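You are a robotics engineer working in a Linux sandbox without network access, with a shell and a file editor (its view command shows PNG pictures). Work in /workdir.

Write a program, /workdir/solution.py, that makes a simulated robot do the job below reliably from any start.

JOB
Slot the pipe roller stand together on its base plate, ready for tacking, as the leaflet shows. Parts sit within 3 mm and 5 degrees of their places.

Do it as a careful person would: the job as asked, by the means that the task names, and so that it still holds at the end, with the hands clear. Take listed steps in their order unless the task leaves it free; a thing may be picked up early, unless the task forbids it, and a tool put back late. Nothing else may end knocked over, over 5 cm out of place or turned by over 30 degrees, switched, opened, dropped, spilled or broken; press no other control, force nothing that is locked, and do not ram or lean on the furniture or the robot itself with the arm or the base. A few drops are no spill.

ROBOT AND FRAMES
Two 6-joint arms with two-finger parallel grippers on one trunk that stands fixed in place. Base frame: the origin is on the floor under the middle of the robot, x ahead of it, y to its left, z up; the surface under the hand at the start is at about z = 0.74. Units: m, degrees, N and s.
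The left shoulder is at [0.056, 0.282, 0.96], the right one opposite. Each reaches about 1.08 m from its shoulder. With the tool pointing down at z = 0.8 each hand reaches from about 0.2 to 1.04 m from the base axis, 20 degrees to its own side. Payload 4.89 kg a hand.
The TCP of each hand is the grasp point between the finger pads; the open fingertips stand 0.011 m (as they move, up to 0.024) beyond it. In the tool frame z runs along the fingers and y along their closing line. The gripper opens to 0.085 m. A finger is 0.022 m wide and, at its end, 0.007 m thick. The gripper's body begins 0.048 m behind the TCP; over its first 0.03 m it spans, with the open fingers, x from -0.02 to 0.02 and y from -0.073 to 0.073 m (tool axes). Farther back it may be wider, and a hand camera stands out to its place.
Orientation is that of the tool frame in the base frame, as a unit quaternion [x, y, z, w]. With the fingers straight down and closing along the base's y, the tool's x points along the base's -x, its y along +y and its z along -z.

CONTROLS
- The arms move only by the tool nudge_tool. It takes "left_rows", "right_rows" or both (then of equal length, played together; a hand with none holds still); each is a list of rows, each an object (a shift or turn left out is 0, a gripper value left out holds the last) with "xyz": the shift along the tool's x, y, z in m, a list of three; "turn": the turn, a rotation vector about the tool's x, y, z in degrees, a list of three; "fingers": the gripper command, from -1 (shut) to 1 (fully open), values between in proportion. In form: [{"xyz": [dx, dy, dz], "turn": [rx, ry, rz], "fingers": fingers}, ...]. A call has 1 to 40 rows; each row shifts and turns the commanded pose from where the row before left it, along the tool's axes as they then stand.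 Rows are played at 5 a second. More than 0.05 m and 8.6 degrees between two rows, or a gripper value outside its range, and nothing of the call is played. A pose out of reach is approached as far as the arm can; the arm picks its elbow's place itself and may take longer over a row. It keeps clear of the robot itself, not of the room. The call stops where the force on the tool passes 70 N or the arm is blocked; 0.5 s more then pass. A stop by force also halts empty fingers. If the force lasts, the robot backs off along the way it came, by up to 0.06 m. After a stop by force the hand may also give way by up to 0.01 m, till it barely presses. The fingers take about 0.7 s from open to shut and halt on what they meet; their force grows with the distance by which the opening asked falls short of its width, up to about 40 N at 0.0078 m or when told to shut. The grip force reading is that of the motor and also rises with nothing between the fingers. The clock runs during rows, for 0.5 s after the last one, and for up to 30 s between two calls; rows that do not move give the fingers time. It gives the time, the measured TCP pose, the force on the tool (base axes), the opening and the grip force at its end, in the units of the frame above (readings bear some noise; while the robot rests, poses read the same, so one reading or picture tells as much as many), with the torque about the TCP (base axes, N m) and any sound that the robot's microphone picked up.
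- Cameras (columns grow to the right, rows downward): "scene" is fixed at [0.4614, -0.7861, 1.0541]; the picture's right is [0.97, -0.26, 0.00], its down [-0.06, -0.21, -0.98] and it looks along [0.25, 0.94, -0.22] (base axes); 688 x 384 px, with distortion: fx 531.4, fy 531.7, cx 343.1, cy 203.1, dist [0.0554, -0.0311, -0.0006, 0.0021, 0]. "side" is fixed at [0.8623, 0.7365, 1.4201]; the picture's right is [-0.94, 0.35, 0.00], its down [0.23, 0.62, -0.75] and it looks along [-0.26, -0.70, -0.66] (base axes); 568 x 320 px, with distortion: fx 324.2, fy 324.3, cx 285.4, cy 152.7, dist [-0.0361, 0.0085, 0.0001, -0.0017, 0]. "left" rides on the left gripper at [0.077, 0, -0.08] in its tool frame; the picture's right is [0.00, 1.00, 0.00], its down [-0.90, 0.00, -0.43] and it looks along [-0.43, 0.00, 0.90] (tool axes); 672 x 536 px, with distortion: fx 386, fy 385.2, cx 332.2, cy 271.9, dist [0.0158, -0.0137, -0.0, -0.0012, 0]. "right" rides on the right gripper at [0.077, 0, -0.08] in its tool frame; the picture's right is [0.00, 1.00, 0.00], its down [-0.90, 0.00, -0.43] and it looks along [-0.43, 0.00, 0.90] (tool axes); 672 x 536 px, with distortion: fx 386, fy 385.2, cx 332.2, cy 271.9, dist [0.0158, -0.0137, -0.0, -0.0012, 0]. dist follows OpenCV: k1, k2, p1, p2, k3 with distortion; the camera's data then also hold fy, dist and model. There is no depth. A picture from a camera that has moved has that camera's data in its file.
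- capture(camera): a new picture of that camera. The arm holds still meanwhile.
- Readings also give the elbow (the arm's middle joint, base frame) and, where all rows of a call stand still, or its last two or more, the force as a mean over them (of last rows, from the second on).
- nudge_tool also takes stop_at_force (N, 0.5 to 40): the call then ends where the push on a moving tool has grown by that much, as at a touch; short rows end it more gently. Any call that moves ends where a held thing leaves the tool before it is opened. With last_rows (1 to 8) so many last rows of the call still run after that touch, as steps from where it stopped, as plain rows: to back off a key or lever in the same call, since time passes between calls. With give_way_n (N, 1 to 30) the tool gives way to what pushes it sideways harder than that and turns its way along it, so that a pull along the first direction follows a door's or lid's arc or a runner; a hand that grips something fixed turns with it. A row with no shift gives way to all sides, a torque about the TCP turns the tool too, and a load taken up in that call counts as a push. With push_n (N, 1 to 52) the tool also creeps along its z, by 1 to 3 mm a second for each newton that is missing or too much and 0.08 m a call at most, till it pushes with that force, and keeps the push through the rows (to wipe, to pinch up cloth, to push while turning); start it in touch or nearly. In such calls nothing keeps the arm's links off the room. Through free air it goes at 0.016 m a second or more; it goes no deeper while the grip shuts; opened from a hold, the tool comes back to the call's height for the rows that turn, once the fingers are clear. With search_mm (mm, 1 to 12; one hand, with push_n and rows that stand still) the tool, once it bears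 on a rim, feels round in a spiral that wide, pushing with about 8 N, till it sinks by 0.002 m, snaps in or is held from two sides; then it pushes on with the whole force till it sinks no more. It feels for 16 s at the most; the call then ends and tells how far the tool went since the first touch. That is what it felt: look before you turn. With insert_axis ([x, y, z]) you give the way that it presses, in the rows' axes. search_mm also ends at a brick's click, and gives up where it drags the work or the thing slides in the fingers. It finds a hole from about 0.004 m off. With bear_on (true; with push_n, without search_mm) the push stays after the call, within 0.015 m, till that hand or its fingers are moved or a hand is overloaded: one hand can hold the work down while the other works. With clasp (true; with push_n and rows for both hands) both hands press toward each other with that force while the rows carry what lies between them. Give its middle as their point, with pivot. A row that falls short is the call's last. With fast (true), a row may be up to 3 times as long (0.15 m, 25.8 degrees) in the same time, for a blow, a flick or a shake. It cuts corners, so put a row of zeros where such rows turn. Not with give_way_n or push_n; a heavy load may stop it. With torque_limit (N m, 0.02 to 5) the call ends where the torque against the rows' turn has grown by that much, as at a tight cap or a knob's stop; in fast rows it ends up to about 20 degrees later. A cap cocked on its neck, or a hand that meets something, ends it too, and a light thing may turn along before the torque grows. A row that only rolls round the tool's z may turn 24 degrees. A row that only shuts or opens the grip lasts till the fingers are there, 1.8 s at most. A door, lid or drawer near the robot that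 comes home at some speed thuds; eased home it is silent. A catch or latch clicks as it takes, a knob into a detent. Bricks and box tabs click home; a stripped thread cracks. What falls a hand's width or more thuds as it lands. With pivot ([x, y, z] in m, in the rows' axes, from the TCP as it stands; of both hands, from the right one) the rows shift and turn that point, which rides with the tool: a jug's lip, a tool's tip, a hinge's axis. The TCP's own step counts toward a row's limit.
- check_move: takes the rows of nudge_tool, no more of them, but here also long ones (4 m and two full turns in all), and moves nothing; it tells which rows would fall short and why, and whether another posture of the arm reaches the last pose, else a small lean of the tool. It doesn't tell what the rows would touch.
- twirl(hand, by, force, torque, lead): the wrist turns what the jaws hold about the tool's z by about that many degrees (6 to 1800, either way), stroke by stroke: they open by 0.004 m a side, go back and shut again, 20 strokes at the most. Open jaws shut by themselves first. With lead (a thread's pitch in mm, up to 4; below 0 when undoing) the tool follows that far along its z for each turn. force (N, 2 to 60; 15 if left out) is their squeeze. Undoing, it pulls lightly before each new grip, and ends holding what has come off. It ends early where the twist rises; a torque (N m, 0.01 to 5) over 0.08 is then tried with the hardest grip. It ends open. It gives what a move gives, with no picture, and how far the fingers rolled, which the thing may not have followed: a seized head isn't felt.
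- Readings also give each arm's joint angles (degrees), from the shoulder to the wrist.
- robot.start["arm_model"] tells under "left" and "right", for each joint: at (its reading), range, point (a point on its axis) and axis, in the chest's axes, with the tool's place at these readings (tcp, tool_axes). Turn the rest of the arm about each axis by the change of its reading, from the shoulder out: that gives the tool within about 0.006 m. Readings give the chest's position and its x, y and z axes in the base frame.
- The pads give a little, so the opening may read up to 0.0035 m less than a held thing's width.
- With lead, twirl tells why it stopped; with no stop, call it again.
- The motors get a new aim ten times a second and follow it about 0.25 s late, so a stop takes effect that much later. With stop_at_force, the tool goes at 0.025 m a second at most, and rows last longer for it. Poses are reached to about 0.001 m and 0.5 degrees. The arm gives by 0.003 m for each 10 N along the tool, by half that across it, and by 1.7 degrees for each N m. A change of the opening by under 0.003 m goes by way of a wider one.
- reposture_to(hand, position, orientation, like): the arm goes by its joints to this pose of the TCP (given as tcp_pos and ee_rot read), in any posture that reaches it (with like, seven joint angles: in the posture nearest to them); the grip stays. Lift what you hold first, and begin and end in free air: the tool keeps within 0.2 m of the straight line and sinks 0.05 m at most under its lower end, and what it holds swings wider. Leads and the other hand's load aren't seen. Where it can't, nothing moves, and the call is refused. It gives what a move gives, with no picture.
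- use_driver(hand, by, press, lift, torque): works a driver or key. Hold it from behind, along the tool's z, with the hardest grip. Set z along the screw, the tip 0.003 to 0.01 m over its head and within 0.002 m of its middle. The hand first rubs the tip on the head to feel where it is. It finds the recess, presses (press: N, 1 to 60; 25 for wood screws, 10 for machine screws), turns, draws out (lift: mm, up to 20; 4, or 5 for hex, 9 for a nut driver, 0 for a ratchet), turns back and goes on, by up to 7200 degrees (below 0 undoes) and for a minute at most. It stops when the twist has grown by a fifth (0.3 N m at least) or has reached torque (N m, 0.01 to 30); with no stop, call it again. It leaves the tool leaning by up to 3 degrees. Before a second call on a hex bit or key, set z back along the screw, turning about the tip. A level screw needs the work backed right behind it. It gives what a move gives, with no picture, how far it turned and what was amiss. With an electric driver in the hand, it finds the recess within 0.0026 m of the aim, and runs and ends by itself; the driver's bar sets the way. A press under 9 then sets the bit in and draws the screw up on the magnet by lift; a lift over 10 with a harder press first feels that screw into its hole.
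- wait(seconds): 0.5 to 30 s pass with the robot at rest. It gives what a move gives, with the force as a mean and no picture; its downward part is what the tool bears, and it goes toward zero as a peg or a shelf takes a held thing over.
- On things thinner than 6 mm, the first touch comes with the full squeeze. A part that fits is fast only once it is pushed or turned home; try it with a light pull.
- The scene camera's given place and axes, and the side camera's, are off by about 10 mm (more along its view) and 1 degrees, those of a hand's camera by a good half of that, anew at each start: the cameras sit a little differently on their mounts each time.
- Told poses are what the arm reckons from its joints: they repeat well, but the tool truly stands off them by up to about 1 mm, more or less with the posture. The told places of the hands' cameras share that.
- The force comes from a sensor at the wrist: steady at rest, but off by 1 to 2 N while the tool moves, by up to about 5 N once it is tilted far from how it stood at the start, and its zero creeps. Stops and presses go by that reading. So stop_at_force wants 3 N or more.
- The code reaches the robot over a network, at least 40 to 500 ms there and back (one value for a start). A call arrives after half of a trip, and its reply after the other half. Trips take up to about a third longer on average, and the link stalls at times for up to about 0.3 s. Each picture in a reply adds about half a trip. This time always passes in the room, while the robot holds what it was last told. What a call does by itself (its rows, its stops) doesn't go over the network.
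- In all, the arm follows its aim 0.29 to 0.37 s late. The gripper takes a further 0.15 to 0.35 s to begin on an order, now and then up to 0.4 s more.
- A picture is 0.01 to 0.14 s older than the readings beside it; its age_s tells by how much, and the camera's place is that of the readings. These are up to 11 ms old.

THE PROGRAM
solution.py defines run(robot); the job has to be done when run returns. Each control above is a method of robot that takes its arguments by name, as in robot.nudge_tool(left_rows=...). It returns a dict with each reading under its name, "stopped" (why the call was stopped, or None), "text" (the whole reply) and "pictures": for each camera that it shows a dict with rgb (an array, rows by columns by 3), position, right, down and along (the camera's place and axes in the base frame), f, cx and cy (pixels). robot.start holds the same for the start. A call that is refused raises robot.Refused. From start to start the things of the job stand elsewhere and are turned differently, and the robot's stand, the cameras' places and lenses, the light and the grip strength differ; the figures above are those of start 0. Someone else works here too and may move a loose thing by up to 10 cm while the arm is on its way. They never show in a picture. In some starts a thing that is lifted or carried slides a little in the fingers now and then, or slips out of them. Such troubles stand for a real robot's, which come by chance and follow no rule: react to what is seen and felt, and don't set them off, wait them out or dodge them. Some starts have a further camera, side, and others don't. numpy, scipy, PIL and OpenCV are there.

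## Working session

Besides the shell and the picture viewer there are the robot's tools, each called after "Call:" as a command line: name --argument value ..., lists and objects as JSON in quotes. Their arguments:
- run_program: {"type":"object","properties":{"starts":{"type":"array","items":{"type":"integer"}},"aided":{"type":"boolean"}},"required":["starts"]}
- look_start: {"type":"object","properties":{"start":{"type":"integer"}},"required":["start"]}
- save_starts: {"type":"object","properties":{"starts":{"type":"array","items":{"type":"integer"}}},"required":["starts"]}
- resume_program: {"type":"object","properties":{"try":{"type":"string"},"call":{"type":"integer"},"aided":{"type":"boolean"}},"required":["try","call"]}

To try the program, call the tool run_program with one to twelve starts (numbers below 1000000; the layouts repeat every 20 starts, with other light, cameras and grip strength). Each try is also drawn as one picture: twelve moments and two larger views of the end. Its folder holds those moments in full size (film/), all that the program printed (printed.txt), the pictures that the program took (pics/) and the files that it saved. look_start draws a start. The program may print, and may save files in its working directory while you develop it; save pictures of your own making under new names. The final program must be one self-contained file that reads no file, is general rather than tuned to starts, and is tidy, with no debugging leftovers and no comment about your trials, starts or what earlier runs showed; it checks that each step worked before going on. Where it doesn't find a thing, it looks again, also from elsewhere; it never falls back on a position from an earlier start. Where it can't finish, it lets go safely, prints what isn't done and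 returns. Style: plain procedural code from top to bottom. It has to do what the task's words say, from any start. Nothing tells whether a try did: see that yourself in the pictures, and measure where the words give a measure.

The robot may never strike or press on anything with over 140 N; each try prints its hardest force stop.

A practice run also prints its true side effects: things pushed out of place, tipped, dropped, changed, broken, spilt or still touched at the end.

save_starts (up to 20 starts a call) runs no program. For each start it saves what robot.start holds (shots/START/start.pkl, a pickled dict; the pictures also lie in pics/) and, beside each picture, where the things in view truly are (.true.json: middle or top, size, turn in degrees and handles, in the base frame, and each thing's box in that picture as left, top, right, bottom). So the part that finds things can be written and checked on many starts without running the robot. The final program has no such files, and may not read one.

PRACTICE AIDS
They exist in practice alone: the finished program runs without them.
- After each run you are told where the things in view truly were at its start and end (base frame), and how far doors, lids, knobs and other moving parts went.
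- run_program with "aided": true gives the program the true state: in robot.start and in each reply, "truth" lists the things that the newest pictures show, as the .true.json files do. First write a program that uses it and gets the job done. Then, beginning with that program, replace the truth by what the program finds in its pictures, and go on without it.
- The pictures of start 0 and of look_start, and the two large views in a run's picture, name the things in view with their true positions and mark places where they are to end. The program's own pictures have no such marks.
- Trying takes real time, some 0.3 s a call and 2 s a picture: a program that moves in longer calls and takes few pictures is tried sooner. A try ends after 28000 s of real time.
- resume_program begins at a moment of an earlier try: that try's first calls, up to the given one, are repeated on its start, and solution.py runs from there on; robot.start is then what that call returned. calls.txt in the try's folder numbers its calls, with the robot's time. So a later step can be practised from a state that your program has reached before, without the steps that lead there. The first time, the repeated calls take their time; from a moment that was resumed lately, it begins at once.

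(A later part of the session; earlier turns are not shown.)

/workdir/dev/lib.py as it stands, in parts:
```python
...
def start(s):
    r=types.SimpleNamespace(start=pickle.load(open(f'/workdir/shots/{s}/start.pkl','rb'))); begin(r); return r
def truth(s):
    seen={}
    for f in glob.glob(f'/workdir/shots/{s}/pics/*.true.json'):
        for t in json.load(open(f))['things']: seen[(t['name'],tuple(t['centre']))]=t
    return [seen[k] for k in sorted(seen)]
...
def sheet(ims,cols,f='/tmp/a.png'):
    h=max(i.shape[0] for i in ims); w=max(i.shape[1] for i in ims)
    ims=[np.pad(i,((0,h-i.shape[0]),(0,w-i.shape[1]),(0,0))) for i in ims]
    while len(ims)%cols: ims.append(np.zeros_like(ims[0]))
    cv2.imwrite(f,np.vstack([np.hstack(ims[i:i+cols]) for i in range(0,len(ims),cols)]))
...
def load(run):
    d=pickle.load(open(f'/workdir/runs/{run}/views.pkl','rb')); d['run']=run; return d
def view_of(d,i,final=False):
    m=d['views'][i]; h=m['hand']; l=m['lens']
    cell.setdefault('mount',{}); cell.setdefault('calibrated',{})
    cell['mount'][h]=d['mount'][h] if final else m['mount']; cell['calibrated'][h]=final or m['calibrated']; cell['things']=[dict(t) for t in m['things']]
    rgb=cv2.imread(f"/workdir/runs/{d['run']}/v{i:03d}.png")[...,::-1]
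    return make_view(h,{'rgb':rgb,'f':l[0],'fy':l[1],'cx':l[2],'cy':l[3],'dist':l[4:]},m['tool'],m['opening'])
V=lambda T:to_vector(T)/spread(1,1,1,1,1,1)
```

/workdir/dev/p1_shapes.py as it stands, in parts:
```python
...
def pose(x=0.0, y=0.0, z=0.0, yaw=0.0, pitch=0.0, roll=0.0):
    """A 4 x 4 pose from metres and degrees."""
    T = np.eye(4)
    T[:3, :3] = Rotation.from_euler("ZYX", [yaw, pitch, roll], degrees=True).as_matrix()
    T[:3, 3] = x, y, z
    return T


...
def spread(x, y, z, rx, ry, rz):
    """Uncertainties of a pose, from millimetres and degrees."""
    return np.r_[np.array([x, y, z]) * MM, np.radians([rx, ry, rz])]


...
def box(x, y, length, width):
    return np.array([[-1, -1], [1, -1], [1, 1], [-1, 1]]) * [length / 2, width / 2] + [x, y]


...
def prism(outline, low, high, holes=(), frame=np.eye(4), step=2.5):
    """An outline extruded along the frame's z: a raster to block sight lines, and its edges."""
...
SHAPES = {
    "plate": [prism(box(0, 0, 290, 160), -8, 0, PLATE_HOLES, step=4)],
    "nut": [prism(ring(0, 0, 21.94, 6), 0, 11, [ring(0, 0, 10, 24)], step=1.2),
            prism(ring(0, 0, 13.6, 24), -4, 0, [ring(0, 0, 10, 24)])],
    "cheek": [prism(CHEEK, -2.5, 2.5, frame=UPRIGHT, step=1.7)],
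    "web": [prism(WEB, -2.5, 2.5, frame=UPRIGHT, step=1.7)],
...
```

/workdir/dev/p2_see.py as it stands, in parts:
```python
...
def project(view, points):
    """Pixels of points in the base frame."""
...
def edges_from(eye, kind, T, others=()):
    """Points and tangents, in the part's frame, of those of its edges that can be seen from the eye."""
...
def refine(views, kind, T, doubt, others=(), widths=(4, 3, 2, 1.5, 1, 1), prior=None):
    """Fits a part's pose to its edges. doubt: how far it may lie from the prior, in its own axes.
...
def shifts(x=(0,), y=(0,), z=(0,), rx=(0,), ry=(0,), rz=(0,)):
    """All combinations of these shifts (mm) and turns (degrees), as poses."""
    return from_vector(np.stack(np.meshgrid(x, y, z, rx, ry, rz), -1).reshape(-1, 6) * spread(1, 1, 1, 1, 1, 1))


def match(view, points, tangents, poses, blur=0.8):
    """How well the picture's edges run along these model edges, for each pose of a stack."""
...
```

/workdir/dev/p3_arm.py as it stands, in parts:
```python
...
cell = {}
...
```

```bash
cd /workdir; ls runs; cat layouts.txt | head -80; ls runs/010_start106 | head -20; ls shots
```

```text
002_start0
003_start0
004_start0
005_start0
006_start0
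006_start3
006_start9
007_start0
008_start0
009_start1
009_start13
009_start19
009_start2
009_start3
009_start9
010_start104
010_start105
010_start106
010_start107
010_start108
010_start110
010_start111
010_start112
010_start114
010_start115
010_start116
010_start117
--- 0 ['scene', 'right', 'left', 'side'] [0.5594, 0.2719, 0.9947] [0.5243, -0.1979, 1.0615] [-0.0, -0.0001, 0.9601] [1.0, 0.0, 0.0] [0.0, 1.0, 0.0, 0.0]
   coppered weld nut [0.551, -0.16, 0.747] [0.019, 0.022, 0.015] -69.0 0 [0.74, 0.755] 
   coppered weld nut [0.584, -0.056, 0.747] [0.019, 0.022, 0.015] 146.0 0 [0.74, 0.755] 
   coppered weld nut [0.674, -0.023, 0.747] [0.019, 0.022, 0.015] -108.0 0 [0.74, 0.755] 
   coppered weld nut [0.757, -0.073, 0.747] [0.019, 0.022, 0.015] -86.0 0 [0.74, 0.755] 
   cross web [0.626, 0.35, 0.775] [0.136, 0.005, 0.051] -90.0 0 [0.75, 0.801] 
   cross web [0.668, 0.35, 0.775] [0.136, 0.005, 0.051] -90.0 0 [0.75, 0.801] 
   cross web [0.71, 0.35, 0.775] [0.136, 0.005, 0.051] -90.0 0 [0.75, 0.801] 
   loop handle [0.655, -0.23, 0.779] [0.015, 0.063, 0.069] -90.0 0 [0.745, 0.814] 
   loop handle [0.655, -0.175, 0.779] [0.015, 0.063, 0.069] -90.0 0 [0.745, 0.814] 
   notched side cheek [0.752, 0.35, 0.787] [0.19, 0.005, 0.075] -90.0 0 [0.75, 0.825] 
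   notched side cheek [0.794, 0.35, 0.787] [0.19, 0.005, 0.075] -90.0 0 [0.75, 0.825] 
   orange roller [0.77, -0.309, 0.777] [0.05, 0.05, 0.076] -90.0 90 [0.751, 0.803] 
   orange roller [0.77, -0.199, 0.777] [0.05, 0.05, 0.076] -90.0 90 [0.751, 0.803] 
   slotted base plate [0.669, 0.126, 0.744] [0.29, 0.16, 0.008] 17.0 0 [0.74, 0.748] 
--- 1 ['scene', 'right', 'left', 'side'] [0.589, 0.2583, 1.0675] [0.5822, -0.2394, 1.0828] [-0.0001, -0.0001, 0.9602] [1.0, 0.0, 0.0] [0.001, 1.0, 0.001, -0.001]
   coppered weld nut [0.653, -0.373, 0.747] [0.019, 0.022, 0.015] -37.0 0 [0.74, 0.755] 
   coppered weld nut [0.825, -0.449, 0.747] [0.019, 0.022, 0.015] 171.0 0 [0.74, 0.755] 
   coppered weld nut [0.911, -0.378, 0.747] [0.019, 0.022, 0.015] -150.0 0 [0.74, 0.755] 
   coppered weld nut [0.932, -0.091, 0.747] [0.019, 0.022, 0.015] -68.0 0 [0.74, 0.755] 
   cross web [0.726, 0.35, 0.775] [0.136, 0.005, 0.051] -90.0 0 [0.75, 0.801] 
   cross web [0.768, 0.35, 0.775] [0.136, 0.005, 0.051] -90.0 0 [0.75, 0.801] 
   cross web [0.81, 0.35, 0.775] [0.136, 0.005, 0.051] -90.0 0 [0.75, 0.801] 
   loop handle [0.755, -0.23, 0.779] [0.015, 0.063, 0.069] -90.0 0 [0.745, 0.814] 
   loop handle [0.755, -0.175, 0.779] [0.015, 0.063, 0.069] -90.0 0 [0.745, 0.814] 
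   notched side cheek [0.852, 0.35, 0.787] [0.19, 0.005, 0.075] -90.0 0 [0.75, 0.825] 
   notched side cheek [0.894, 0.35, 0.787] [0.19, 0.005, 0.075] -90.0 0 [0.75, 0.825] 
   orange roller [0.87, -0.309, 0.777] [0.05, 0.05, 0.076] -90.0 90 [0.751, 0.803] 
   orange roller [0.87, -0.199, 0.777] [0.05, 0.05, 0.076] -90.0 90 [0.751, 0.803] 
   slotted base plate [0.804, 0.062, 0.744] [0.29, 0.16, 0.008] 20.0 0 [0.74, 0.748] 
--- 2 ['scene', 'right', 'left', 'side'] [0.5444, 0.2711, 1.0465] [0.5389, -0.1526, 1.055] [-0.0001, -0.0, 0.9599] [1.0, 0.0, 0.0] [0.0, 1.0, 0.0, 0.0]
   coppered weld nut [0.61, -0.284, 0.747] [0.019, 0.022, 0.015] -132.0 0 [0.74, 0.755] 
   coppered weld nut [0.759, -0.051, 0.755] [0.019, 0.022, 0.015] -33.0 0 [0.748, 0.763] 
   coppered weld nut [0.809, 0.04, 0.755] [0.019, 0.022, 0.015] -14.0 0 [0.748, 0.763] 
   coppered weld nut [0.938, -0.135, 0.747] [0.019, 0.022, 0.015] -83.0 0 [0.74, 0.755] 
   cross web [0.676, 0.4, 0.775] [0.136, 0.005, 0.051] -90.0 0 [0.75, 0.801] 
   cross web [0.718, 0.4, 0.775] [0.136, 0.005, 0.051] -90.0 0 [0.75, 0.801] 
   cross web [0.76, 0.4, 0.775] [0.136, 0.005, 0.051] -90.0 0 [0.75, 0.801] 
   loop handle [0.705, -0.18, 0.779] [0.015, 0.063, 0.069] -90.0 0 [0.745, 0.814] 
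   loop handle [0.705, -0.125, 0.779] [0.015, 0.063, 0.069] -90.0 0 [0.745, 0.814] 
   notched side cheek [0.802, 0.4, 0.787] [0.19, 0.005, 0.075] -90.0 0 [0.75, 0.825] 
   notched side cheek [0.844, 0.4, 0.787] [0.19, 0.005, 0.075] -90.0 0 [0.75, 0.825] 
   orange roller [0.82, -0.259, 0.777] [0.05, 0.05, 0.076] -90.0 90 [0.751, 0.803] 
   orange roller [0.82, -0.149, 0.777] [0.05, 0.05, 0.076] -90.0 90 [0.751, 0.803] 
   slotted base plate [0.779, 0.103, 0.744] [0.29, 0.16, 0.008] -71.0 0 [0.74, 0.748] 
--- 3 ['scene', 'right', 'left', 'side'] [0.6019, 0.1973, 1.0166] [0.5888, -0.3006, 1.0086] [-0.0, -0.0, 0.9598] [1.0, 0.0004, 0.0] [0.0, 1.0, 0.0, 0.0]
   coppered weld nut [0.556, -0.268, 0.747] [0.019, 0.022, 0.015] 131.0 0 [0.74, 0.755] 
   coppered weld nut [0.812, -0.446, 0.747] [0.019, 0.022, 0.015] 138.0 0 [0.74, 0.755] 
   coppered weld nut [0.83, -0.127, 0.747] [0.019, 0.022, 0.015] -31.0 0 [0.74, 0.755] 
   coppered weld nut [0.898, -0.28, 0.747] [0.019, 0.022, 0.015] -153.0 0 [0.74, 0.755] 
   cross web [0.676, 0.35, 0.775] [0.136, 0.005, 0.051] -90.0 0 [0.75, 0.801] 
   cross web [0.718, 0.35, 0.775] [0.136, 0.005, 0.051] -90.0 0 [0.75, 0.801] 
   cross web [0.76, 0.35, 0.775] [0.136, 0.005, 0.051] -90.0 0 [0.75, 0.801] 
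   loop handle [0.705, -0.23, 0.779] [0.015, 0.063, 0.069] -90.0 0 [0.745, 0.814] 
   loop handle [0.705, -0.175, 0.779] [0.015, 0.063, 0.069] -90.0 0 [0.745, 0.814] 
   notched side cheek [0.802, 0.35, 0.787] [0.19, 0.005, 0.075] -90.0 0 [0.75, 0.825] 
   notched side cheek [0.844, 0.35, 0.787] [0.19, 0.005, 0.075] -90.0 0 [0.75, 0.825] 
   orange roller [0.82, -0.309, 0.777] [0.05, 0.05, 0.076] -90.0 90 [0.751, 0.803] 
   orange roller [0.82, -0.199, 0.777] [0.05, 0.05, 0.076] -90.0 90 [0.751, 0.803] 
   slotted base plate [0.701, 0.067, 0.744] [0.29, 0.16, 0.008] -98.0 0 [0.74, 0.748] 
--- 4 ['scene', 'right', 'left', 'side'] [0.5526, 0.0947, 1.0232] [0.5446, -0.3068, 1.0164] [0.0001, 0.0001, 0.96] [1.0, 0.0004, 0.0] [-0.002, 1.0, -0.001, 0.0]
   coppered weld nut [0.502, -0.328, 0.747] [0.019, 0.022, 0.015] 0.0 0 [0.74, 0.755] 
   coppered weld nut [0.521, -0.119, 0.747] [0.019, 0.022, 0.015] 122.0 0 [0.74, 0.755] 
   coppered weld nut [0.557, -0.481, 0.747] [0.019, 0.022, 0.015] 18.0 0 [0.74, 0.755] 
   coppered weld nut [0.853, -0.479, 0.747] [0.019, 0.022, 0.015] -47.0 0 [0.74, 0.755] 
   cross web [0.626, 0.3, 0.775] [0.136, 0.005, 0.051] -90.0 0 [0.75, 0.801] 
   cross web [0.668, 0.3, 0.775] [0.136, 0.005, 0.051] -90.0 0 [0.75, 0.801] 
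   cross web [0.71, 0.3, 0.775] [0.136, 0.005, 0.051] -90.0 0 [0.75, 0.801] 
   loop handle [0.655, -0.28, 0.779] [0.015, 0.063, 0.069] -90.0 0 [0.745, 0.814] 
   loop handle [0.655, -0.225, 0.779] [0.015, 0.063, 0.069] -90.0 0 [0.745, 0.814] 
   notched side cheek [0.752, 0.3, 0.787] [0.19, 0.005, 0.075] -90.0 0 [0.75, 0.825] 
   notched side cheek [0.794, 0.3, 0.787] [0.19, 0.005, 0.075] -90.0 0 [0.75, 0.825] 
   orange roller [0.77, -0.359, 0.777] [0.05, 0.05, 0.076] -90.0 90 [0.751, 0.803] 
   orange roller [0.77, -0.249, 0.777] [0.05, 0.05, 0.076] -90.0 90 [0.751, 0.803] 
   slotted base plate [0.657, 0.009, 0.744] [0.29, 0.16, 0.008] 90.0 0 [0.74, 0.748] 
--- 5 ['scene', 'right', 'left', 'side'] [0.6185, 0.1748, 1.0128] [0.6545, -0.4624, 0.989] [-0.0001, 0.0001, 0.9599] [1.0, 0.0004, 0.0] [-0.001, 1.0, 0.0, 0.0]
   coppered weld nut [0.772, 0.019, 0.755] [0.019, 0.022, 0.015] 52.0 0 [0.748, 0.763] 
   coppered weld nut [0.773, -0.498, 0.747] [0.019, 0.022, 0.015] 164.0 0 [0.74, 0.755] 
   coppered weld nut [0.857, -0.157, 0.747] [0.019, 0.022, 0.015] 66.0 0 [0.74, 0.755] 
   coppered weld nut [0.887, -0.323, 0.747] [0.019, 0.022, 0.015] 112.0 0 [0.74, 0.755] 
calls.txt
film
film.png
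log.txt
pics
printed.txt
solution.py
v000.png
v001.png
v002.png
v003.png
v004.png
v005.png
v006.png
v007.png
v008.png
v009.png
v010.png
v011.png
v012.png
0
1
10
11
12
13
14
15
16
17
18
19
2
3
4
5
6
7
8
9
```

View /workdir/start0/pics/000_side.png

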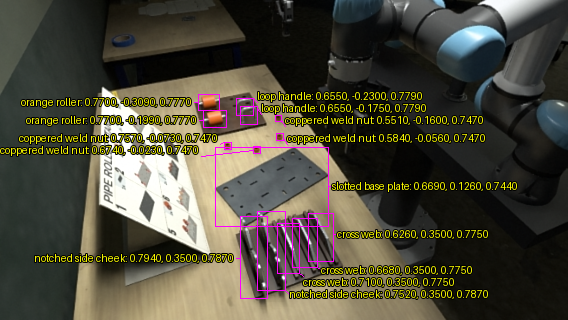

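View /workdir/start0/pics/000_scene.png

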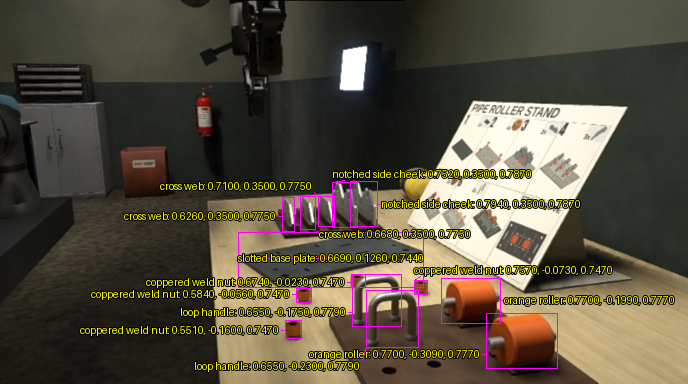

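```bash
cd /workdir; for s in 105 106 114; do echo "=== $s"; grep -v "locate v[0-9] \|locate v1[0-9] plate" runs/010_start$s/log.txt | grep -v "^ *[0-9.]* locate.*\(rack\|board\)" | cut -c1-200 | awk 'NR>0' | grep -n "next_transfer\|==>\|find_nuts\|left the tool\|find_leaflet" | cut -c1-230 | head -50; done
```

```text
=== 105
2:  29.6 find_leaflet [909.97 -44.65 740.15   0.23  -0.16 -86.65] 0.25 [1.2s]
20: 135.7 find_nuts [[771.0, 18.0, 752.0], [856.0, -157.0, 744.0], [771.0, -498.0, 744.0], [886.0, -324.0, 744.0]] unclear [] [1.0s]
21: 135.7 next_transfer nut at [771.19  17.55 751.89] -> [-122.  -59.] left cost 1.2 lean 0 [2.6s]
26: 159.3 pick ==> True [0.2s]
35: 180.5 place ==> True [0.6s]
38: 180.5 is_seated ==> True [0.2s]
39: 180.5 next_transfer nut at [ 856.44 -157.33  744.  ] -> [122. -59.] right cost 1.3 lean 0 [1.3s]
44: 210.9 pick ==> True [0.2s]
53: 232.4 place ==> True [0.6s]
56: 232.4 is_seated ==> True [0.2s]
57: 232.4 next_transfer nut at [ 771.4  -497.6   743.98] -> [122.  59.] right cost 1.3 lean 0 [0.4s]
62: 255.5 pick ==> True [0.2s]
71: 278.3 place ==> True [0.6s]
74: 278.3 is_seated ==> True [0.2s]
75: 278.3 next_transfer none [0.1s]
99: 313.6 find_nuts [[725.0, 148.0, 749.0], [732.0, -96.0, 749.0], [850.0, -93.0, 748.0], [886.0, -324.0, 744.0]] unclear [[837.0, 358.0, 755.0]] [1.0s]
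100: 313.6 next_transfer none [0.1s]
128: 348.6 find_nuts [[725.0, 148.0, 749.0], [732.0, -96.0, 749.0], [850.0, -93.0, 748.0], [885.0, -324.0, 744.0]] unclear [[837.0, 232.0, 755.0], [661.0, 343.0, 755.0], [856.0, -217.0, 756.0], [764.0, -2
129: 348.6 next_transfer none [0.1s]
139: 381.4 find_nuts [[725.0, 147.0, 749.0], [733.0, -97.0, 749.0], [850.0, -94.0, 748.0], [886.0, -323.0, 744.0]] unclear [] [0.3s]
140: 381.4 next_transfer none [0.1s]
163: 413.9 find_nuts [[725.0, 147.0, 749.0], [733.0, -96.0, 749.0], [850.0, -93.0, 748.0], [886.0, -324.0, 744.0]] unclear [] [1.0s]
164: 413.9 next_transfer none [0.1s]
190: 449.2 find_nuts [[726.0, 148.0, 749.0], [733.0, -96.0, 749.0], [850.0, -93.0, 748.0], [886.0, -323.0, 744.0]] unclear [[853.0, -218.0, 756.0]] [1.2s]
=== 106
2:  28.6 find_leaflet [ 833.57  160.45  739.71   -0.01    0.35 -102.98] 0.37 [1.1s]
20: 127.4 find_nuts [[549.0, -360.0, 744.0], [714.0, -6.0, 744.0]] unclear [[679.0, 504.0, 755.0], [678.0, 400.0, 755.0], [896.0, 590.0, 744.0], [544.0, -38.0, 744.0]] [0.7s]
21: 127.4 next_transfer nut at [714.17  -5.68 743.97] -> [122.  59.] left cost 1.3 lean 0 [2.2s]
26: 150.5 pick ==> True [0.2s]
35: 170.7 place ==> True [0.6s]
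38: 170.7 is_seated ==> True [0.2s]
39: 170.7 next_transfer nut at [ 549.01 -359.83  743.99] -> [122. -59.] right cost 1.3 lean 0 [0.8s]
44: 197.6 pick ==> True [0.2s]
53: 219.3 place ==> True [0.6s]
56: 219.3 is_seated ==> True [0.2s]
57: 219.3 next_transfer none [0.0s]
65: 250.7 find_nuts [[558.0, 50.0, 748.0], [675.0, 56.0, 749.0], [461.0, -234.0, 744.0]] unclear [] [0.1s]
66: 250.7 next_transfer nut at [ 461.17 -234.18  744.05] -> [-122.  -59.] left cost 1.3 lean 0 [0.5s]
71: 277.0 pick ==> True [0.2s]
72: 279.6   #119 left {} p [487.2 -67.6 910.5] F [-0.6, -1.3, -0.3] w 0.0 stopped in row 9 (left hand): the held thing left the tool
73: 281.9 place ==> False [0.1s]
87: 307.2 find_nuts [[559.0, 49.0, 748.0], [676.0, 56.0, 749.0]] unclear [[473.0, -202.0, 744.0]] [0.6s]
88: 307.2 next_transfer none [0.0s]
109: 339.5 find_nuts [[558.0, 49.0, 748.0], [676.0, 56.0, 749.0], [420.0, 131.0, 744.0]] unclear [[472.0, -198.0, 744.0], [644.0, 374.0, 755.0]] [0.9s]
110: 339.5 next_transfer nut at [419.54 131.23 743.99] -> [-122.  -59.] right cost 1.3 lean 0 [0.6s]
115: 361.4 pick ==> True [0.2s]
124: 381.6 place ==> True [0.6s]
127: 381.6 is_seated ==> True [0.2s]
128: 381.6 next_transfer none [0.0s]
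144: 416.0 find_nuts [[559.0, 50.0, 748.0], [676.0, 56.0, 749.0], [545.0, 294.0, 748.0], [472.0, -203.0, 744.0]] unclear [] [0.6s]
145: 416.0 next_transfer nut at [ 472.35 -203.05  744.  ] -> [-122.   59.] left cost 1.3 lean 0 [0.3s]
148: 432.3 pick ==> False [0.2s]
168: 461.5 find_nuts [[559.0, 50.0, 748.0], [676.0, 56.0, 749.0], [545.0, 294.0, 748.0]] unclear [[473.0, -198.0, 744.0], [646.0, 377.0, 755.0]] [0.9s]
=== 114
2:  26.5 find_leaflet [ 924.91 -105.02  740.04    1.57    0.42  -82.81] 0.55 [1.2s]
20: 121.3 find_nuts [[817.0, -142.0, 744.0], [851.0, -194.0, 744.0], [548.0, -360.0, 744.0], [654.0, 16.0, 744.0]] unclear [] [1.0s]
21: 121.3 next_transfer nut at [ 851.34 -193.92  743.98] -> [122.  59.] right cost 1.3 lean 0 [4.1s]
26: 149.3 pick ==> True [0.2s]
35: 169.1 place ==> True [0.6s]
38: 169.1 is_seated ==> True [0.2s]
39: 169.1 next_transfer nut at [ 547.9  -360.05  743.96] -> [-122.   59.] right cost 1.4 lean 0 [2.5s]
44: 192.2 pick ==> True [0.2s]
45: 198.2   #85 right {} p [ 688.8 -113.1  811.7] F [0.3, -0.9, -0.4] w 0.0 stopped in row 8 (right hand): the held thing left the tool
46: 201.1 place ==> False [0.1s]
73: 233.2 find_nuts [[696.0, 130.0, 749.0], [814.0, -141.0, 744.0], [641.0, -118.0, 744.0]] unclear [[654.0, 14.0, 744.0]] [1.2s]
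74: 233.2 next_transfer nut at [ 640.79 -117.96  743.98] -> [122. -59.] left cost 1.3 lean 0 [1.5s]
77: 251.2 pick ==> False [0.2s]
87: 278.3 find_nuts [[698.0, 130.0, 749.0], [812.0, -135.0, 752.0]] unclear [] [0.2s]
88: 278.3 next_transfer nut at [ 811.68 -135.25  752.01] -> [-122.  -59.] right cost 1.2 lean 0 [0.7s]
93: 297.4 pick ==> True [0.2s]
102: 314.8 place ==> True [0.6s]
105: 314.8 is_seated ==> True [0.2s]
106: 314.8 next_transfer none [0.0s]
129: 347.4 find_nuts [[696.0, 131.0, 749.0], [806.0, -117.0, 749.0], [656.0, 13.0, 744.0], [641.0, -115.0, 744.0]] unclear [] [0.9s]
130: 347.4 next_transfer nut at [ 641.28 -115.41  743.98] -> [122. -59.] left cost 1.2 lean 0 [1.3s]
133: 364.5 pick ==> False [0.2s]
142: 391.1 find_nuts [[697.0, 130.0, 749.0], [806.0, -117.0, 749.0]] unclear [] [0.2s]
143: 391.1 next_transfer none [0.0s]
165: 419.7 find_nuts [[697.0, 130.0, 749.0], [806.0, -117.0, 749.0], [656.0, 13.0, 744.0], [640.0, -120.0, 744.0]] unclear [] [0.9s]
166: 419.7 next_transfer nut at [ 639.65 -119.58  743.97] -> [122. -59.] left cost 1.2 lean 0 [1.3s]
172: 447.2 pick ==> False [0.2s]
195: 474.2 find_nuts [[696.0, 131.0, 749.0], [805.0, -116.0, 749.0], [642.0, -116.0, 744.0]] unclear [[656.0, 12.0, 744.0]] [1.0s]
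```

```bash
cd /workdir; python - <<'E'
import pickle
d=pickle.load(open('runs/010_start106/views.pkl','rb'))
print(len(d['views']))
for i,v in enumerate(d['views']):
    print(i,v['hand'],(v['tool'][:3,3]*1000).round(), round(v['opening']*1000), v['t'], [ (f[0],round(f[3],2)) for f in v['fits']][:6])
print(d['views'][-1]['truth'])
E
```

```text
68
0 left [ 480.  219. 1120.] 85 7.2 [('plate', 0.88), ('plate', 0.38), ('plate', 0.55), ('board', 0.43), ('board', 0.58), ('rack', 0.65)]
1 left [ 640.  220. 1120.] 85 10.6 [('plate', 0.26), ('rack', 0.47), ('nut', 0.39), ('nut', 0.47), ('nut', 0.53), ('nut', 0.78)]
2 left [ 780.  219. 1120.] 85 13.9 []
3 right [ 479. -301. 1120.] 85 22.2 [('plate', 0.31), ('board', 0.84), ('board', 0.52), ('board', 0.38), ('nut', 0.8), ('nut', 0.72)]
4 right [ 640. -300. 1120.] 85 25.5 [('nut', 0.93), ('nut', 0.77)]
5 right [ 780. -301. 1120.] 85 28.6 [('plate', 0.25), ('board', 0.42)]
6 left [619. 172. 919.] 85 39.4 [('plate', 0.89)]
7 left [677. 175. 908.] 85 42.6 [('plate', 0.86)]
8 left [613. 125. 912.] 85 47.4 [('plate', 0.88)]
9 left [606. 169. 920.] 85 52.1 [('plate', 0.89)]
10 left [574. 174. 916.] 85 58.0 [('plate', 0.91)]
11 left [614. 226. 912.] 85 62.9 [('plate', 0.88)]
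12 left [607. 182. 919.] 85 67.5 [('plate', 0.88)]
13 right [610. 175. 919.] 85 79.4 [('plate', 0.85)]
14 right [642. 148. 911.] 85 82.7 [('plate', 0.87)]
15 right [613. 130. 917.] 85 87.5 [('plate', 0.87)]
16 right [612. 174. 922.] 85 92.1 [('plate', 0.86)]
17 right [566. 176. 916.] 85 98.1 [('plate', 0.91)]
18 right [597. 206. 916.] 85 102.9 [('plate', 0.87)]
19 right [609. 175. 922.] 85 107.5 [('plate', 0.89)]
20 right [ 541. -156.  962.] 85 114.4 [('board', 0.89), ('roller', 0.84), ('roller', 0.84)]
21 right [ 540. -154.  962.] 85 116.6 [('board', 0.98), ('handle', 0.66), ('handle', 0.78)]
22 left [549. 449. 960.] 85 125.3 [('rack', 0.62), ('cheek', 0.82), ('cheek', 0.89)]
23 left [548. 449. 961.] 85 127.4 [('rack', 0.76), ('web', 0.95), ('web', 0.88), ('web', 0.95)]
24 left [713.  -6. 839.] 34 140.2 [('nut', 0.76)]
25 left [677.  57. 811.] 19 158.1 [('nut', 0.88), ('nut', 0.85), ('plate', 0.8)]
26 left [676.  56. 786.] 19 160.9 [('nut', 0.93), ('nut', 0.92), ('plate', 0.8)]
27 left [676.  57. 843.] 28 170.7 [('plate', 0.84), ('nut', 0.85)]
28 right [ 550. -360.  839.] 34 187.1 [('nut', 0.81)]
29 right [559.  50. 811.] 19 207.0 [('nut', 0.84), ('nut', 0.84), ('plate', 0.89)]
30 right [560.  50. 787.] 19 209.7 [('nut', 0.77), ('nut', 0.75), ('plate', 0.88)]
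31 right [559.  50. 841.] 28 219.3 [('plate', 0.86), ('nut', 0.8)]
32 left [ 479.  360. 1070.] 28 230.5 [('plate', 0.88), ('plate', 0.38), ('plate', 0.49), ('plate', 0.5)]
33 left [ 640.  360. 1070.] 28 233.9 []
34 left [ 780.  360. 1070.] 28 237.2 []
35 right [ 481. -440. 1069.] 28 244.7 [('nut', 0.74)]
36 right [ 640. -440. 1070.] 28 248.0 []
37 right [ 670. -437. 1070.] 28 250.7 [('plate', 0.3)]
38 left [ 462. -235.  840.] 34 266.4 [('nut', 0.85)]
39 left [ 480.  218. 1120.] 0 286.1 [('plate', 0.88), ('plate', 0.38), ('plate', 0.38), ('plate', 0.56), ('nut', 0.84), ('nut', 0.89)]
40 left [ 640.  221. 1120.] 0 289.5 [('nut', 0.81)]
41 left [ 780.  221. 1120.] 0 292.9 []
42 right [ 480. -300. 1121.] 28 301.1 [('nut', 0.58), ('nut', 0.92), ('nut', 0.92)]
43 right [ 640. -301. 1121.] 28 304.5 [('nut', 0.92)]
44 right [ 701. -314. 1120.] 28 307.2 [('plate', 0.3)]
45 left [ 480.  100. 1070.] 0 317.3 [('plate', 0.9), ('plate', 0.49), ('plate', 0.36), ('plate', 0.55), ('plate', 0.46), ('plate', 0.37)]
46 left [ 640.  101. 1070.] 0 320.7 [('nut', 0.83)]
47 left [ 780.  101. 1071.] 0 324.1 []
48 right [ 480. -181. 1070.] 28 333.3 [('nut', 0.54), ('nut', 0.78), ('nut', 0.92), ('nut', 0.88), ('nut', 0.77)]
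49 right [ 640. -181. 1070.] 28 336.6 [('nut', 0.88), ('nut', 0.94)]
50 right [ 723. -199. 1070.] 28 339.5 [('nut', 0.92)]
51 right [420. 131. 840.] 34 351.1 [('nut', 0.79)]
52 right [546. 294. 811.] 19 369.6 [('nut', 0.87), ('nut', 0.88), ('plate', 0.89)]
53 right [545. 294. 786.] 19 372.4 [('nut', 0.73), ('nut', 0.74), ('plate', 0.88)]
54 right [545. 294. 844.] 28 381.6 [('plate', 0.91), ('nut', 0.87)]
55 left [ 480.  220. 1120.] 0 395.1 [('plate', 0.89), ('plate', 0.37), ('plate', 0.38), ('plate', 0.56), ('nut', 0.79), ('nut', 0.84)]
56 left [ 640.  220. 1121.] 0 398.4 [('nut', 0.81), ('nut', 0.83)]
57 left [ 780.  220. 1120.] 0 401.7 []
58 right [ 479. -300. 1119.] 28 409.9 [('nut', 0.62), ('nut', 0.92), ('nut', 0.93)]
59 right [ 640. -300. 1119.] 28 413.3 [('nut', 0.91)]
60 right [ 702. -313. 1120.] 28 416.0 [('plate', 0.3)]
61 left [ 472. -203.  840.] 34 432.3 [('nut', 0.44)]
62 left [ 480.  100. 1070.] 34 439.3 [('plate', 0.88), ('plate', 0.46), ('plate', 0.37), ('plate', 0.57), ('plate', 0.38), ('nut', 0.81)]
63 left [ 640.  100. 1069.] 34 442.7 [('nut', 0.8)]
64 left [ 780.   99. 1070.] 34 445.8 []
65 right [ 480. -180. 1070.] 28 455.1 [('nut', 0.57), ('nut', 0.93), ('nut', 0.89)]
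66 right [ 640. -180. 1070.] 28 458.6 [('nut', 0.89), ('nut', 0.94)]
67 right [ 723. -199. 1070.] 28 461.5 [('plate', 0.28), ('nut', 0.93)]
[{'name': 'slotted base plate', 'centre': [0.611, 0.175, 0.744], 'size': [0.29, 0.16, 0.008], 'yaw': -87.0, 'tilt': 0, 'foot_top_z': [0.74, 0.748]}, {'name': 'cross web', 'centre': [0.526, 0.45, 0.775], 'size': [0.136, 0.005, 0.051], 'yaw': -90.0, 'tilt': 0, 'foot_top_z': [0.75, 0.801]}, {'name': 'cross web', 'centre': [0.568, 0.45, 0.775], 'size': [0.136, 0.005, 0.051], 'yaw': -90.0, 'tilt': 0, 'foot_top_z': [0.75, 0.801]}, {'name': 'cross web', 'centre': [0.61, 0.45, 0.775], 'size': [0.136, 0.005, 0.051], 'yaw': -90.0, 'tilt': 0, 'foot_top_z': [0.75, 0.801]}, {'name': 'notched side cheek', 'centre': [0.652, 0.45, 0.787], 'size': [0.19, 0.005, 0.075], 'yaw': -90.0, 'tilt': 0, 'foot_top_z': [0.75, 0.825]}, {'name': 'notched side cheek', 'centre': [0.694, 0.45, 0.787], 'size': [0.19, 0.005, 0.075], 'yaw': -90.0, 'tilt': 0, 'foot_top_z': [0.75, 0.825]}, {'name': 'orange roller', 'centre': [0.67, -0.099, 0.777], 'size': [0.05, 0.05, 0.076], 'yaw': -90.0, 'tilt': 90, 'foot_top_z': [0.751, 0.803]}, {'name': 'loop handle', 'centre': [0.555, -0.075, 0.779], 'size': [0.015, 0.063, 0.069], 'yaw': -90.0, 'tilt': 0, 'foot_top_z': [0.745, 0.814]}, {'name': 'orange roller', 'centre': [0.67, -0.209, 0.777], 'size': [0.05, 0.05, 0.076], 'yaw': -90.0, 'tilt': 90, 'foot_top_z': [0.751, 0.803]}, {'name': 'loop handle', 'centre': [0.555, -0.13, 0.779], 'size': [0.015, 0.063, 0.069], 'yaw': -90.0, 'tilt': 0, 'foot_top_z': [0.745, 0.814]}, {'name': 'coppered weld nut', 'centre': [0.545, 0.294, 0.751], 'size': [0.019, 0.022, 0.015], 'yaw': -87.0, 'tilt': 0, 'foot_top_z': [0.744, 0.759]}, {'name': 'coppered weld nut', 'centre': [0.559, 0.05, 0.751], 'size':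 [0.019, 0.022, 0.015], 'yaw': -147.0, 'tilt': 0, 'foot_top_z': [0.744, 0.759]}, {'name': 'coppered weld nut', 'centre': [0.472, -0.2, 0.749], 'size': [0.019, 0.022, 0.015], 'yaw': 21.0, 'tilt': 46, 'foot_top_z': [0.734, 0.765]}, {'name': 'coppered weld nut', 'centre': [0.676, 0.057, 0.751], 'size': [0.019, 0.022, 0.015], 'yaw': -27.0, 'tilt': 0, 'foot_top_z': [0.744, 0.759]}, {'name': 'folding rule', 'centre': [0.99, -0.31, 0.757], 'size': [0.235, 0.017, 0.034], 'yaw': -82.0, 'tilt': 0, 'foot_top_z': [0.74, 0.774]}]
```

```bash
cd /workdir/dev; cat > /tmp/t.py <<'E'
import sys; sys.path.insert(0,'/workdir/dev')
from lib import *
start(0)
ims=[]
for run,idx in (('010_start106',[61]),('010_start114',None)):
    d=load(run)
    for i,m in enumerate(d['views']):
        if (idx is None or i in idx) and len(m['fits'])==1 and m['fits'][0][0]=='nut' and m['fits'][0][3]<0.7:
            v=view_of(d,i); T=m['fits'][0][1]
            tr=[t for t in m['truth'] if 'nut' in t['name'] and np.linalg.norm(np.array(t['centre'])-T[:3,3])<0.03]
            print(run,i,m['fits'][0][3],tr)
            u=project(v,T[:3,3][None])[0].astype(int)
            im=cv2.imread(f'/workdir/runs/{run}/v{i:03d}.png')[max(0,u[1]-70):u[1]+50,u[0]-60:u[0]+60]
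            ims.append(cv2.resize(im,None,fx=3,fy=3,interpolation=cv2.INTER_CUBIC))
sheet(ims,4)
E
python /tmp/t.py; grep -A20 -- "--- 14" ../layouts.txt | grep "nut\|plate" | head -5
```

```text
010_start106 61 0.4442688822746277 [{'name': 'coppered weld nut', 'centre': [0.472, -0.2, 0.749], 'size': [0.019, 0.022, 0.015], 'yaw': 21.0, 'tilt': 46, 'foot_top_z': [0.734, 0.765]}]
010_start114 32 0.6946250200271606 [{'name': 'coppered weld nut', 'centre': [0.639, -0.117, 0.749], 'size': [0.019, 0.022, 0.015], 'yaw': 85.0, 'tilt': 90, 'foot_top_z': [0.735, 0.764]}]
010_start114 35 0.44150203466415405 [{'name': 'coppered weld nut', 'centre': [0.639, -0.117, 0.749], 'size': [0.019, 0.022, 0.015], 'yaw': 85.0, 'tilt': 90, 'foot_top_z': [0.735, 0.764]}]
010_start114 52 0.4290173649787903 [{'name': 'coppered weld nut', 'centre': [0.639, -0.117, 0.749], 'size': [0.019, 0.022, 0.015], 'yaw': 85.0, 'tilt': 90, 'foot_top_z': [0.735, 0.764]}]
010_start114 65 0.46548354625701904 [{'name': 'coppered weld nut', 'centre': [0.639, -0.117, 0.749], 'size': [0.019, 0.022, 0.015], 'yaw': 85.0, 'tilt': 90, 'foot_top_z': [0.735, 0.764]}]
   coppered weld nut [0.548, -0.359, 0.747] [0.019, 0.022, 0.015] 22.0 0 [0.74, 0.755] 
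   coppered weld nut [0.657, 0.013, 0.749] [0.019, 0.022, 0.015] 174.0 46 [0.737, 0.761] 
   coppered weld nut [0.811, -0.134, 0.755] [0.019, 0.022, 0.015] 144.0 0 [0.748, 0.763] 
   coppered weld nut [0.851, -0.192, 0.747] [0.019, 0.022, 0.015] 1.0 0 [0.74, 0.755] 
   slotted base plate [0.751, 0.007, 0.744] [0.29, 0.16, 0.008] -92.0 0 [0.74, 0.748] 
```

View /tmp/a.png

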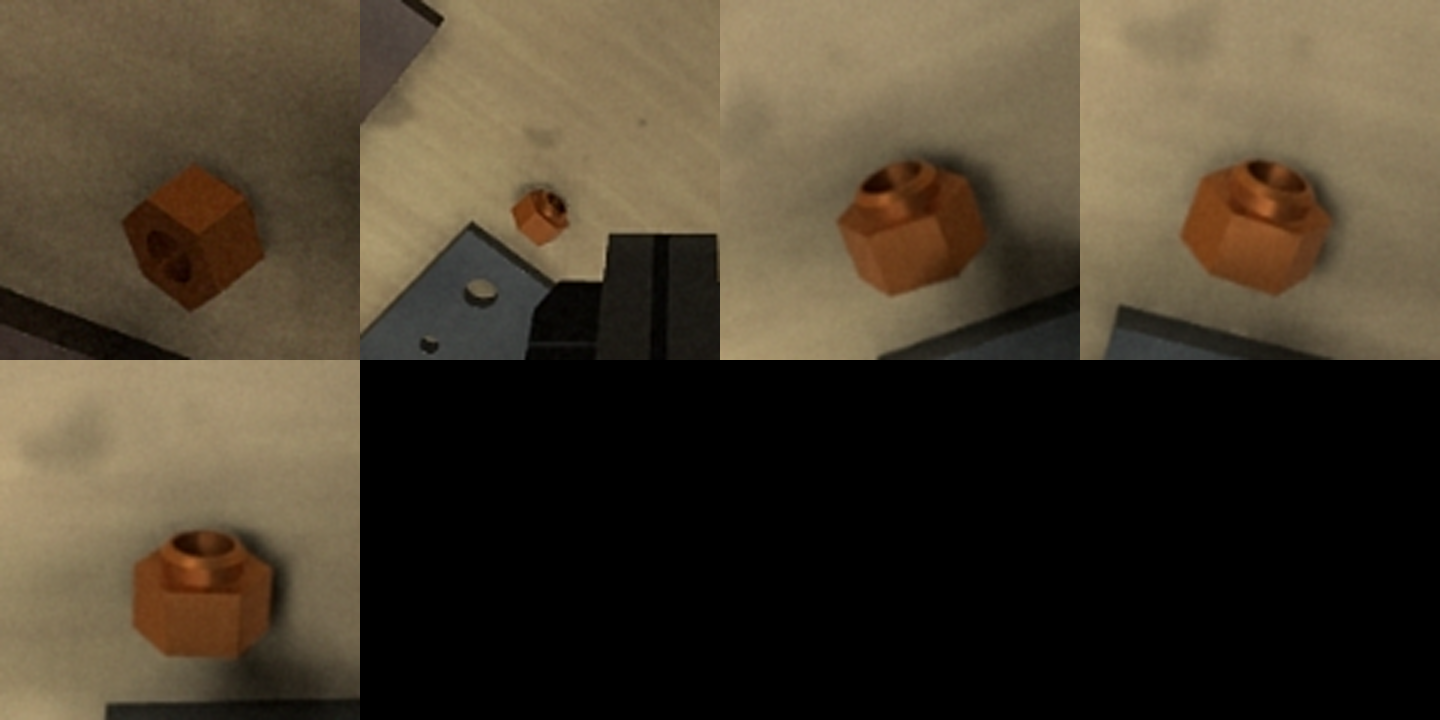

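```bash
cd /workdir/dev; cp -r /workdir/dev /workdir/dev_v1; cat > /tmp/t.py <<'E'
import sys; sys.path.insert(0,'/workdir/dev')
from lib import *
start(0)
SHAPES['leaflet']=[prism(box(0, 150, 420, 300), -1, 0, frame=pose(roll=60), step=6)]
ims=[]
for s in (104,105,106,107,108,110,111,112,114,115,116,117):
    d=load(f'010_start{s}')
    views=[view_of(d,i,True) for i in range(6)]; cell['things']=[]
    tr=[t for t in truth(s%20) if 'leaflet' in t['name']]
    t0=time.time()
    places = pose(z=cell["table"]) @ shifts(x=np.arange(650, 1200, 7), y=np.arange(-400, 500, 14), rz=np.arange(-110, -69, 2))
    points, tangents = edges_from([0, -0.3, 0.5], "leaflet", np.eye(4))
    vs=[views[i] for i in (1,2,4,5)]
    scores = sum(match(view, points[::7], tangents[::7], places, 3) for view in vs)
    out=[]
    for L in (297,300,305,310):
      for R in (58,59,60,61):
        SHAPES['leaflet']=[prism(box(0, L/2, 420, L), -1, 0, frame=pose(roll=R), step=6)]
        T, share, _ = refine(vs, "leaflet", places[scores.argmax()], spread(15, 15, 2, .1, .1, 3), (), (8, 6, 4, 3, 2, 2,1.5,1.5))
        out.append((round(share,2),L,R,V(T).round(1).tolist()))
    print(s,sorted(out)[::-1][:2],[(t['centre'],t['size'],t['yaw'],t['tilt']) for t in tr][:1])
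E
python /tmp/t.py
```

```text
104 [(0.98, 300, 60, [876.5, 79.1, 746.2, -0.0, -0.0, -101.9]), (0.92, 300, 59, [876.1, 79.6, 746.9, 0.0, -0.1, -101.9])] []
105 [(0.97, 300, 61, [900.7, -30.5, 745.2, -0.0, 0.0, -87.8]), (0.96, 300, 60, [899.9, -30.6, 746.1, -0.0, -0.0, -87.8])] []
106 [(0.94, 300, 60, [821.8, 159.4, 745.9, 0.0, -0.1, -102.7]), (0.88, 300, 61, [822.3, 159.0, 745.2, -0.0, 0.2, -102.7])] [([0.916, 0.139, 0.873], [0.42, 0.193, 0.265], -103.0, 0)]
107 [(0.98, 300, 61, [899.1, -2.5, 744.9, -0.0, 0.1, -86.3]), (0.98, 300, 60, [898.5, -2.5, 745.8, 0.0, 0.0, -86.3])] [([0.995, 0.004, 0.873], [0.42, 0.193, 0.265], -86.0, 0)]
108 [(0.97, 300, 60, [855.9, 157.3, 746.3, -0.1, -0.1, -91.8]), (0.89, 300, 61, [856.3, 156.8, 745.6, -0.1, 0.1, -91.8])] []
110 [(0.9, 300, 60, [934.6, 128.9, 745.5, 0.0, 0.0, -89.6]), (0.87, 300, 61, [935.6, 128.7, 744.4, 0.0, 0.1, -89.6])] [([1.031, 0.131, 0.873], [0.42, 0.193, 0.265], -89.0, 0)]
111 [(0.88, 300, 60, [952.1, 78.7, 745.9, -0.0, -0.1, -91.5]), (0.87, 300, 61, [953.4, 78.8, 744.5, -0.0, 0.0, -91.6])] []
112 [(0.96, 300, 60, [878.4, 227.9, 747.2, 0.0, -0.0, -85.0]), (0.9, 300, 61, [879.3, 227.7, 746.2, -0.0, 0.1, -84.9])] []
114 [(0.95, 305, 59, [926.5, -99.9, 741.0, 0.0, 0.0, -83.1]), (0.93, 305, 60, [927.4, -99.7, 739.8, -0.1, -0.0, -83.1])] []
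115 [(0.98, 300, 60, [947.5, 196.3, 746.3, 0.1, 0.1, -82.3]), (0.95, 305, 60, [952.1, 200.3, 739.1, -0.0, 0.0, -82.4])] []
116 [(0.97, 300, 60, [864.4, 49.0, 745.6, 0.0, 0.0, -94.3]), (0.96, 300, 59, [864.0, 49.3, 746.3, -0.0, -0.1, -94.3])] []
117 [(0.94, 305, 60, [943.2, 105.5, 737.9, -0.1, -0.0, -98.4]), (0.92, 305, 59, [942.3, 105.9, 739.1, -0.1, -0.1, -98.3])] []
```

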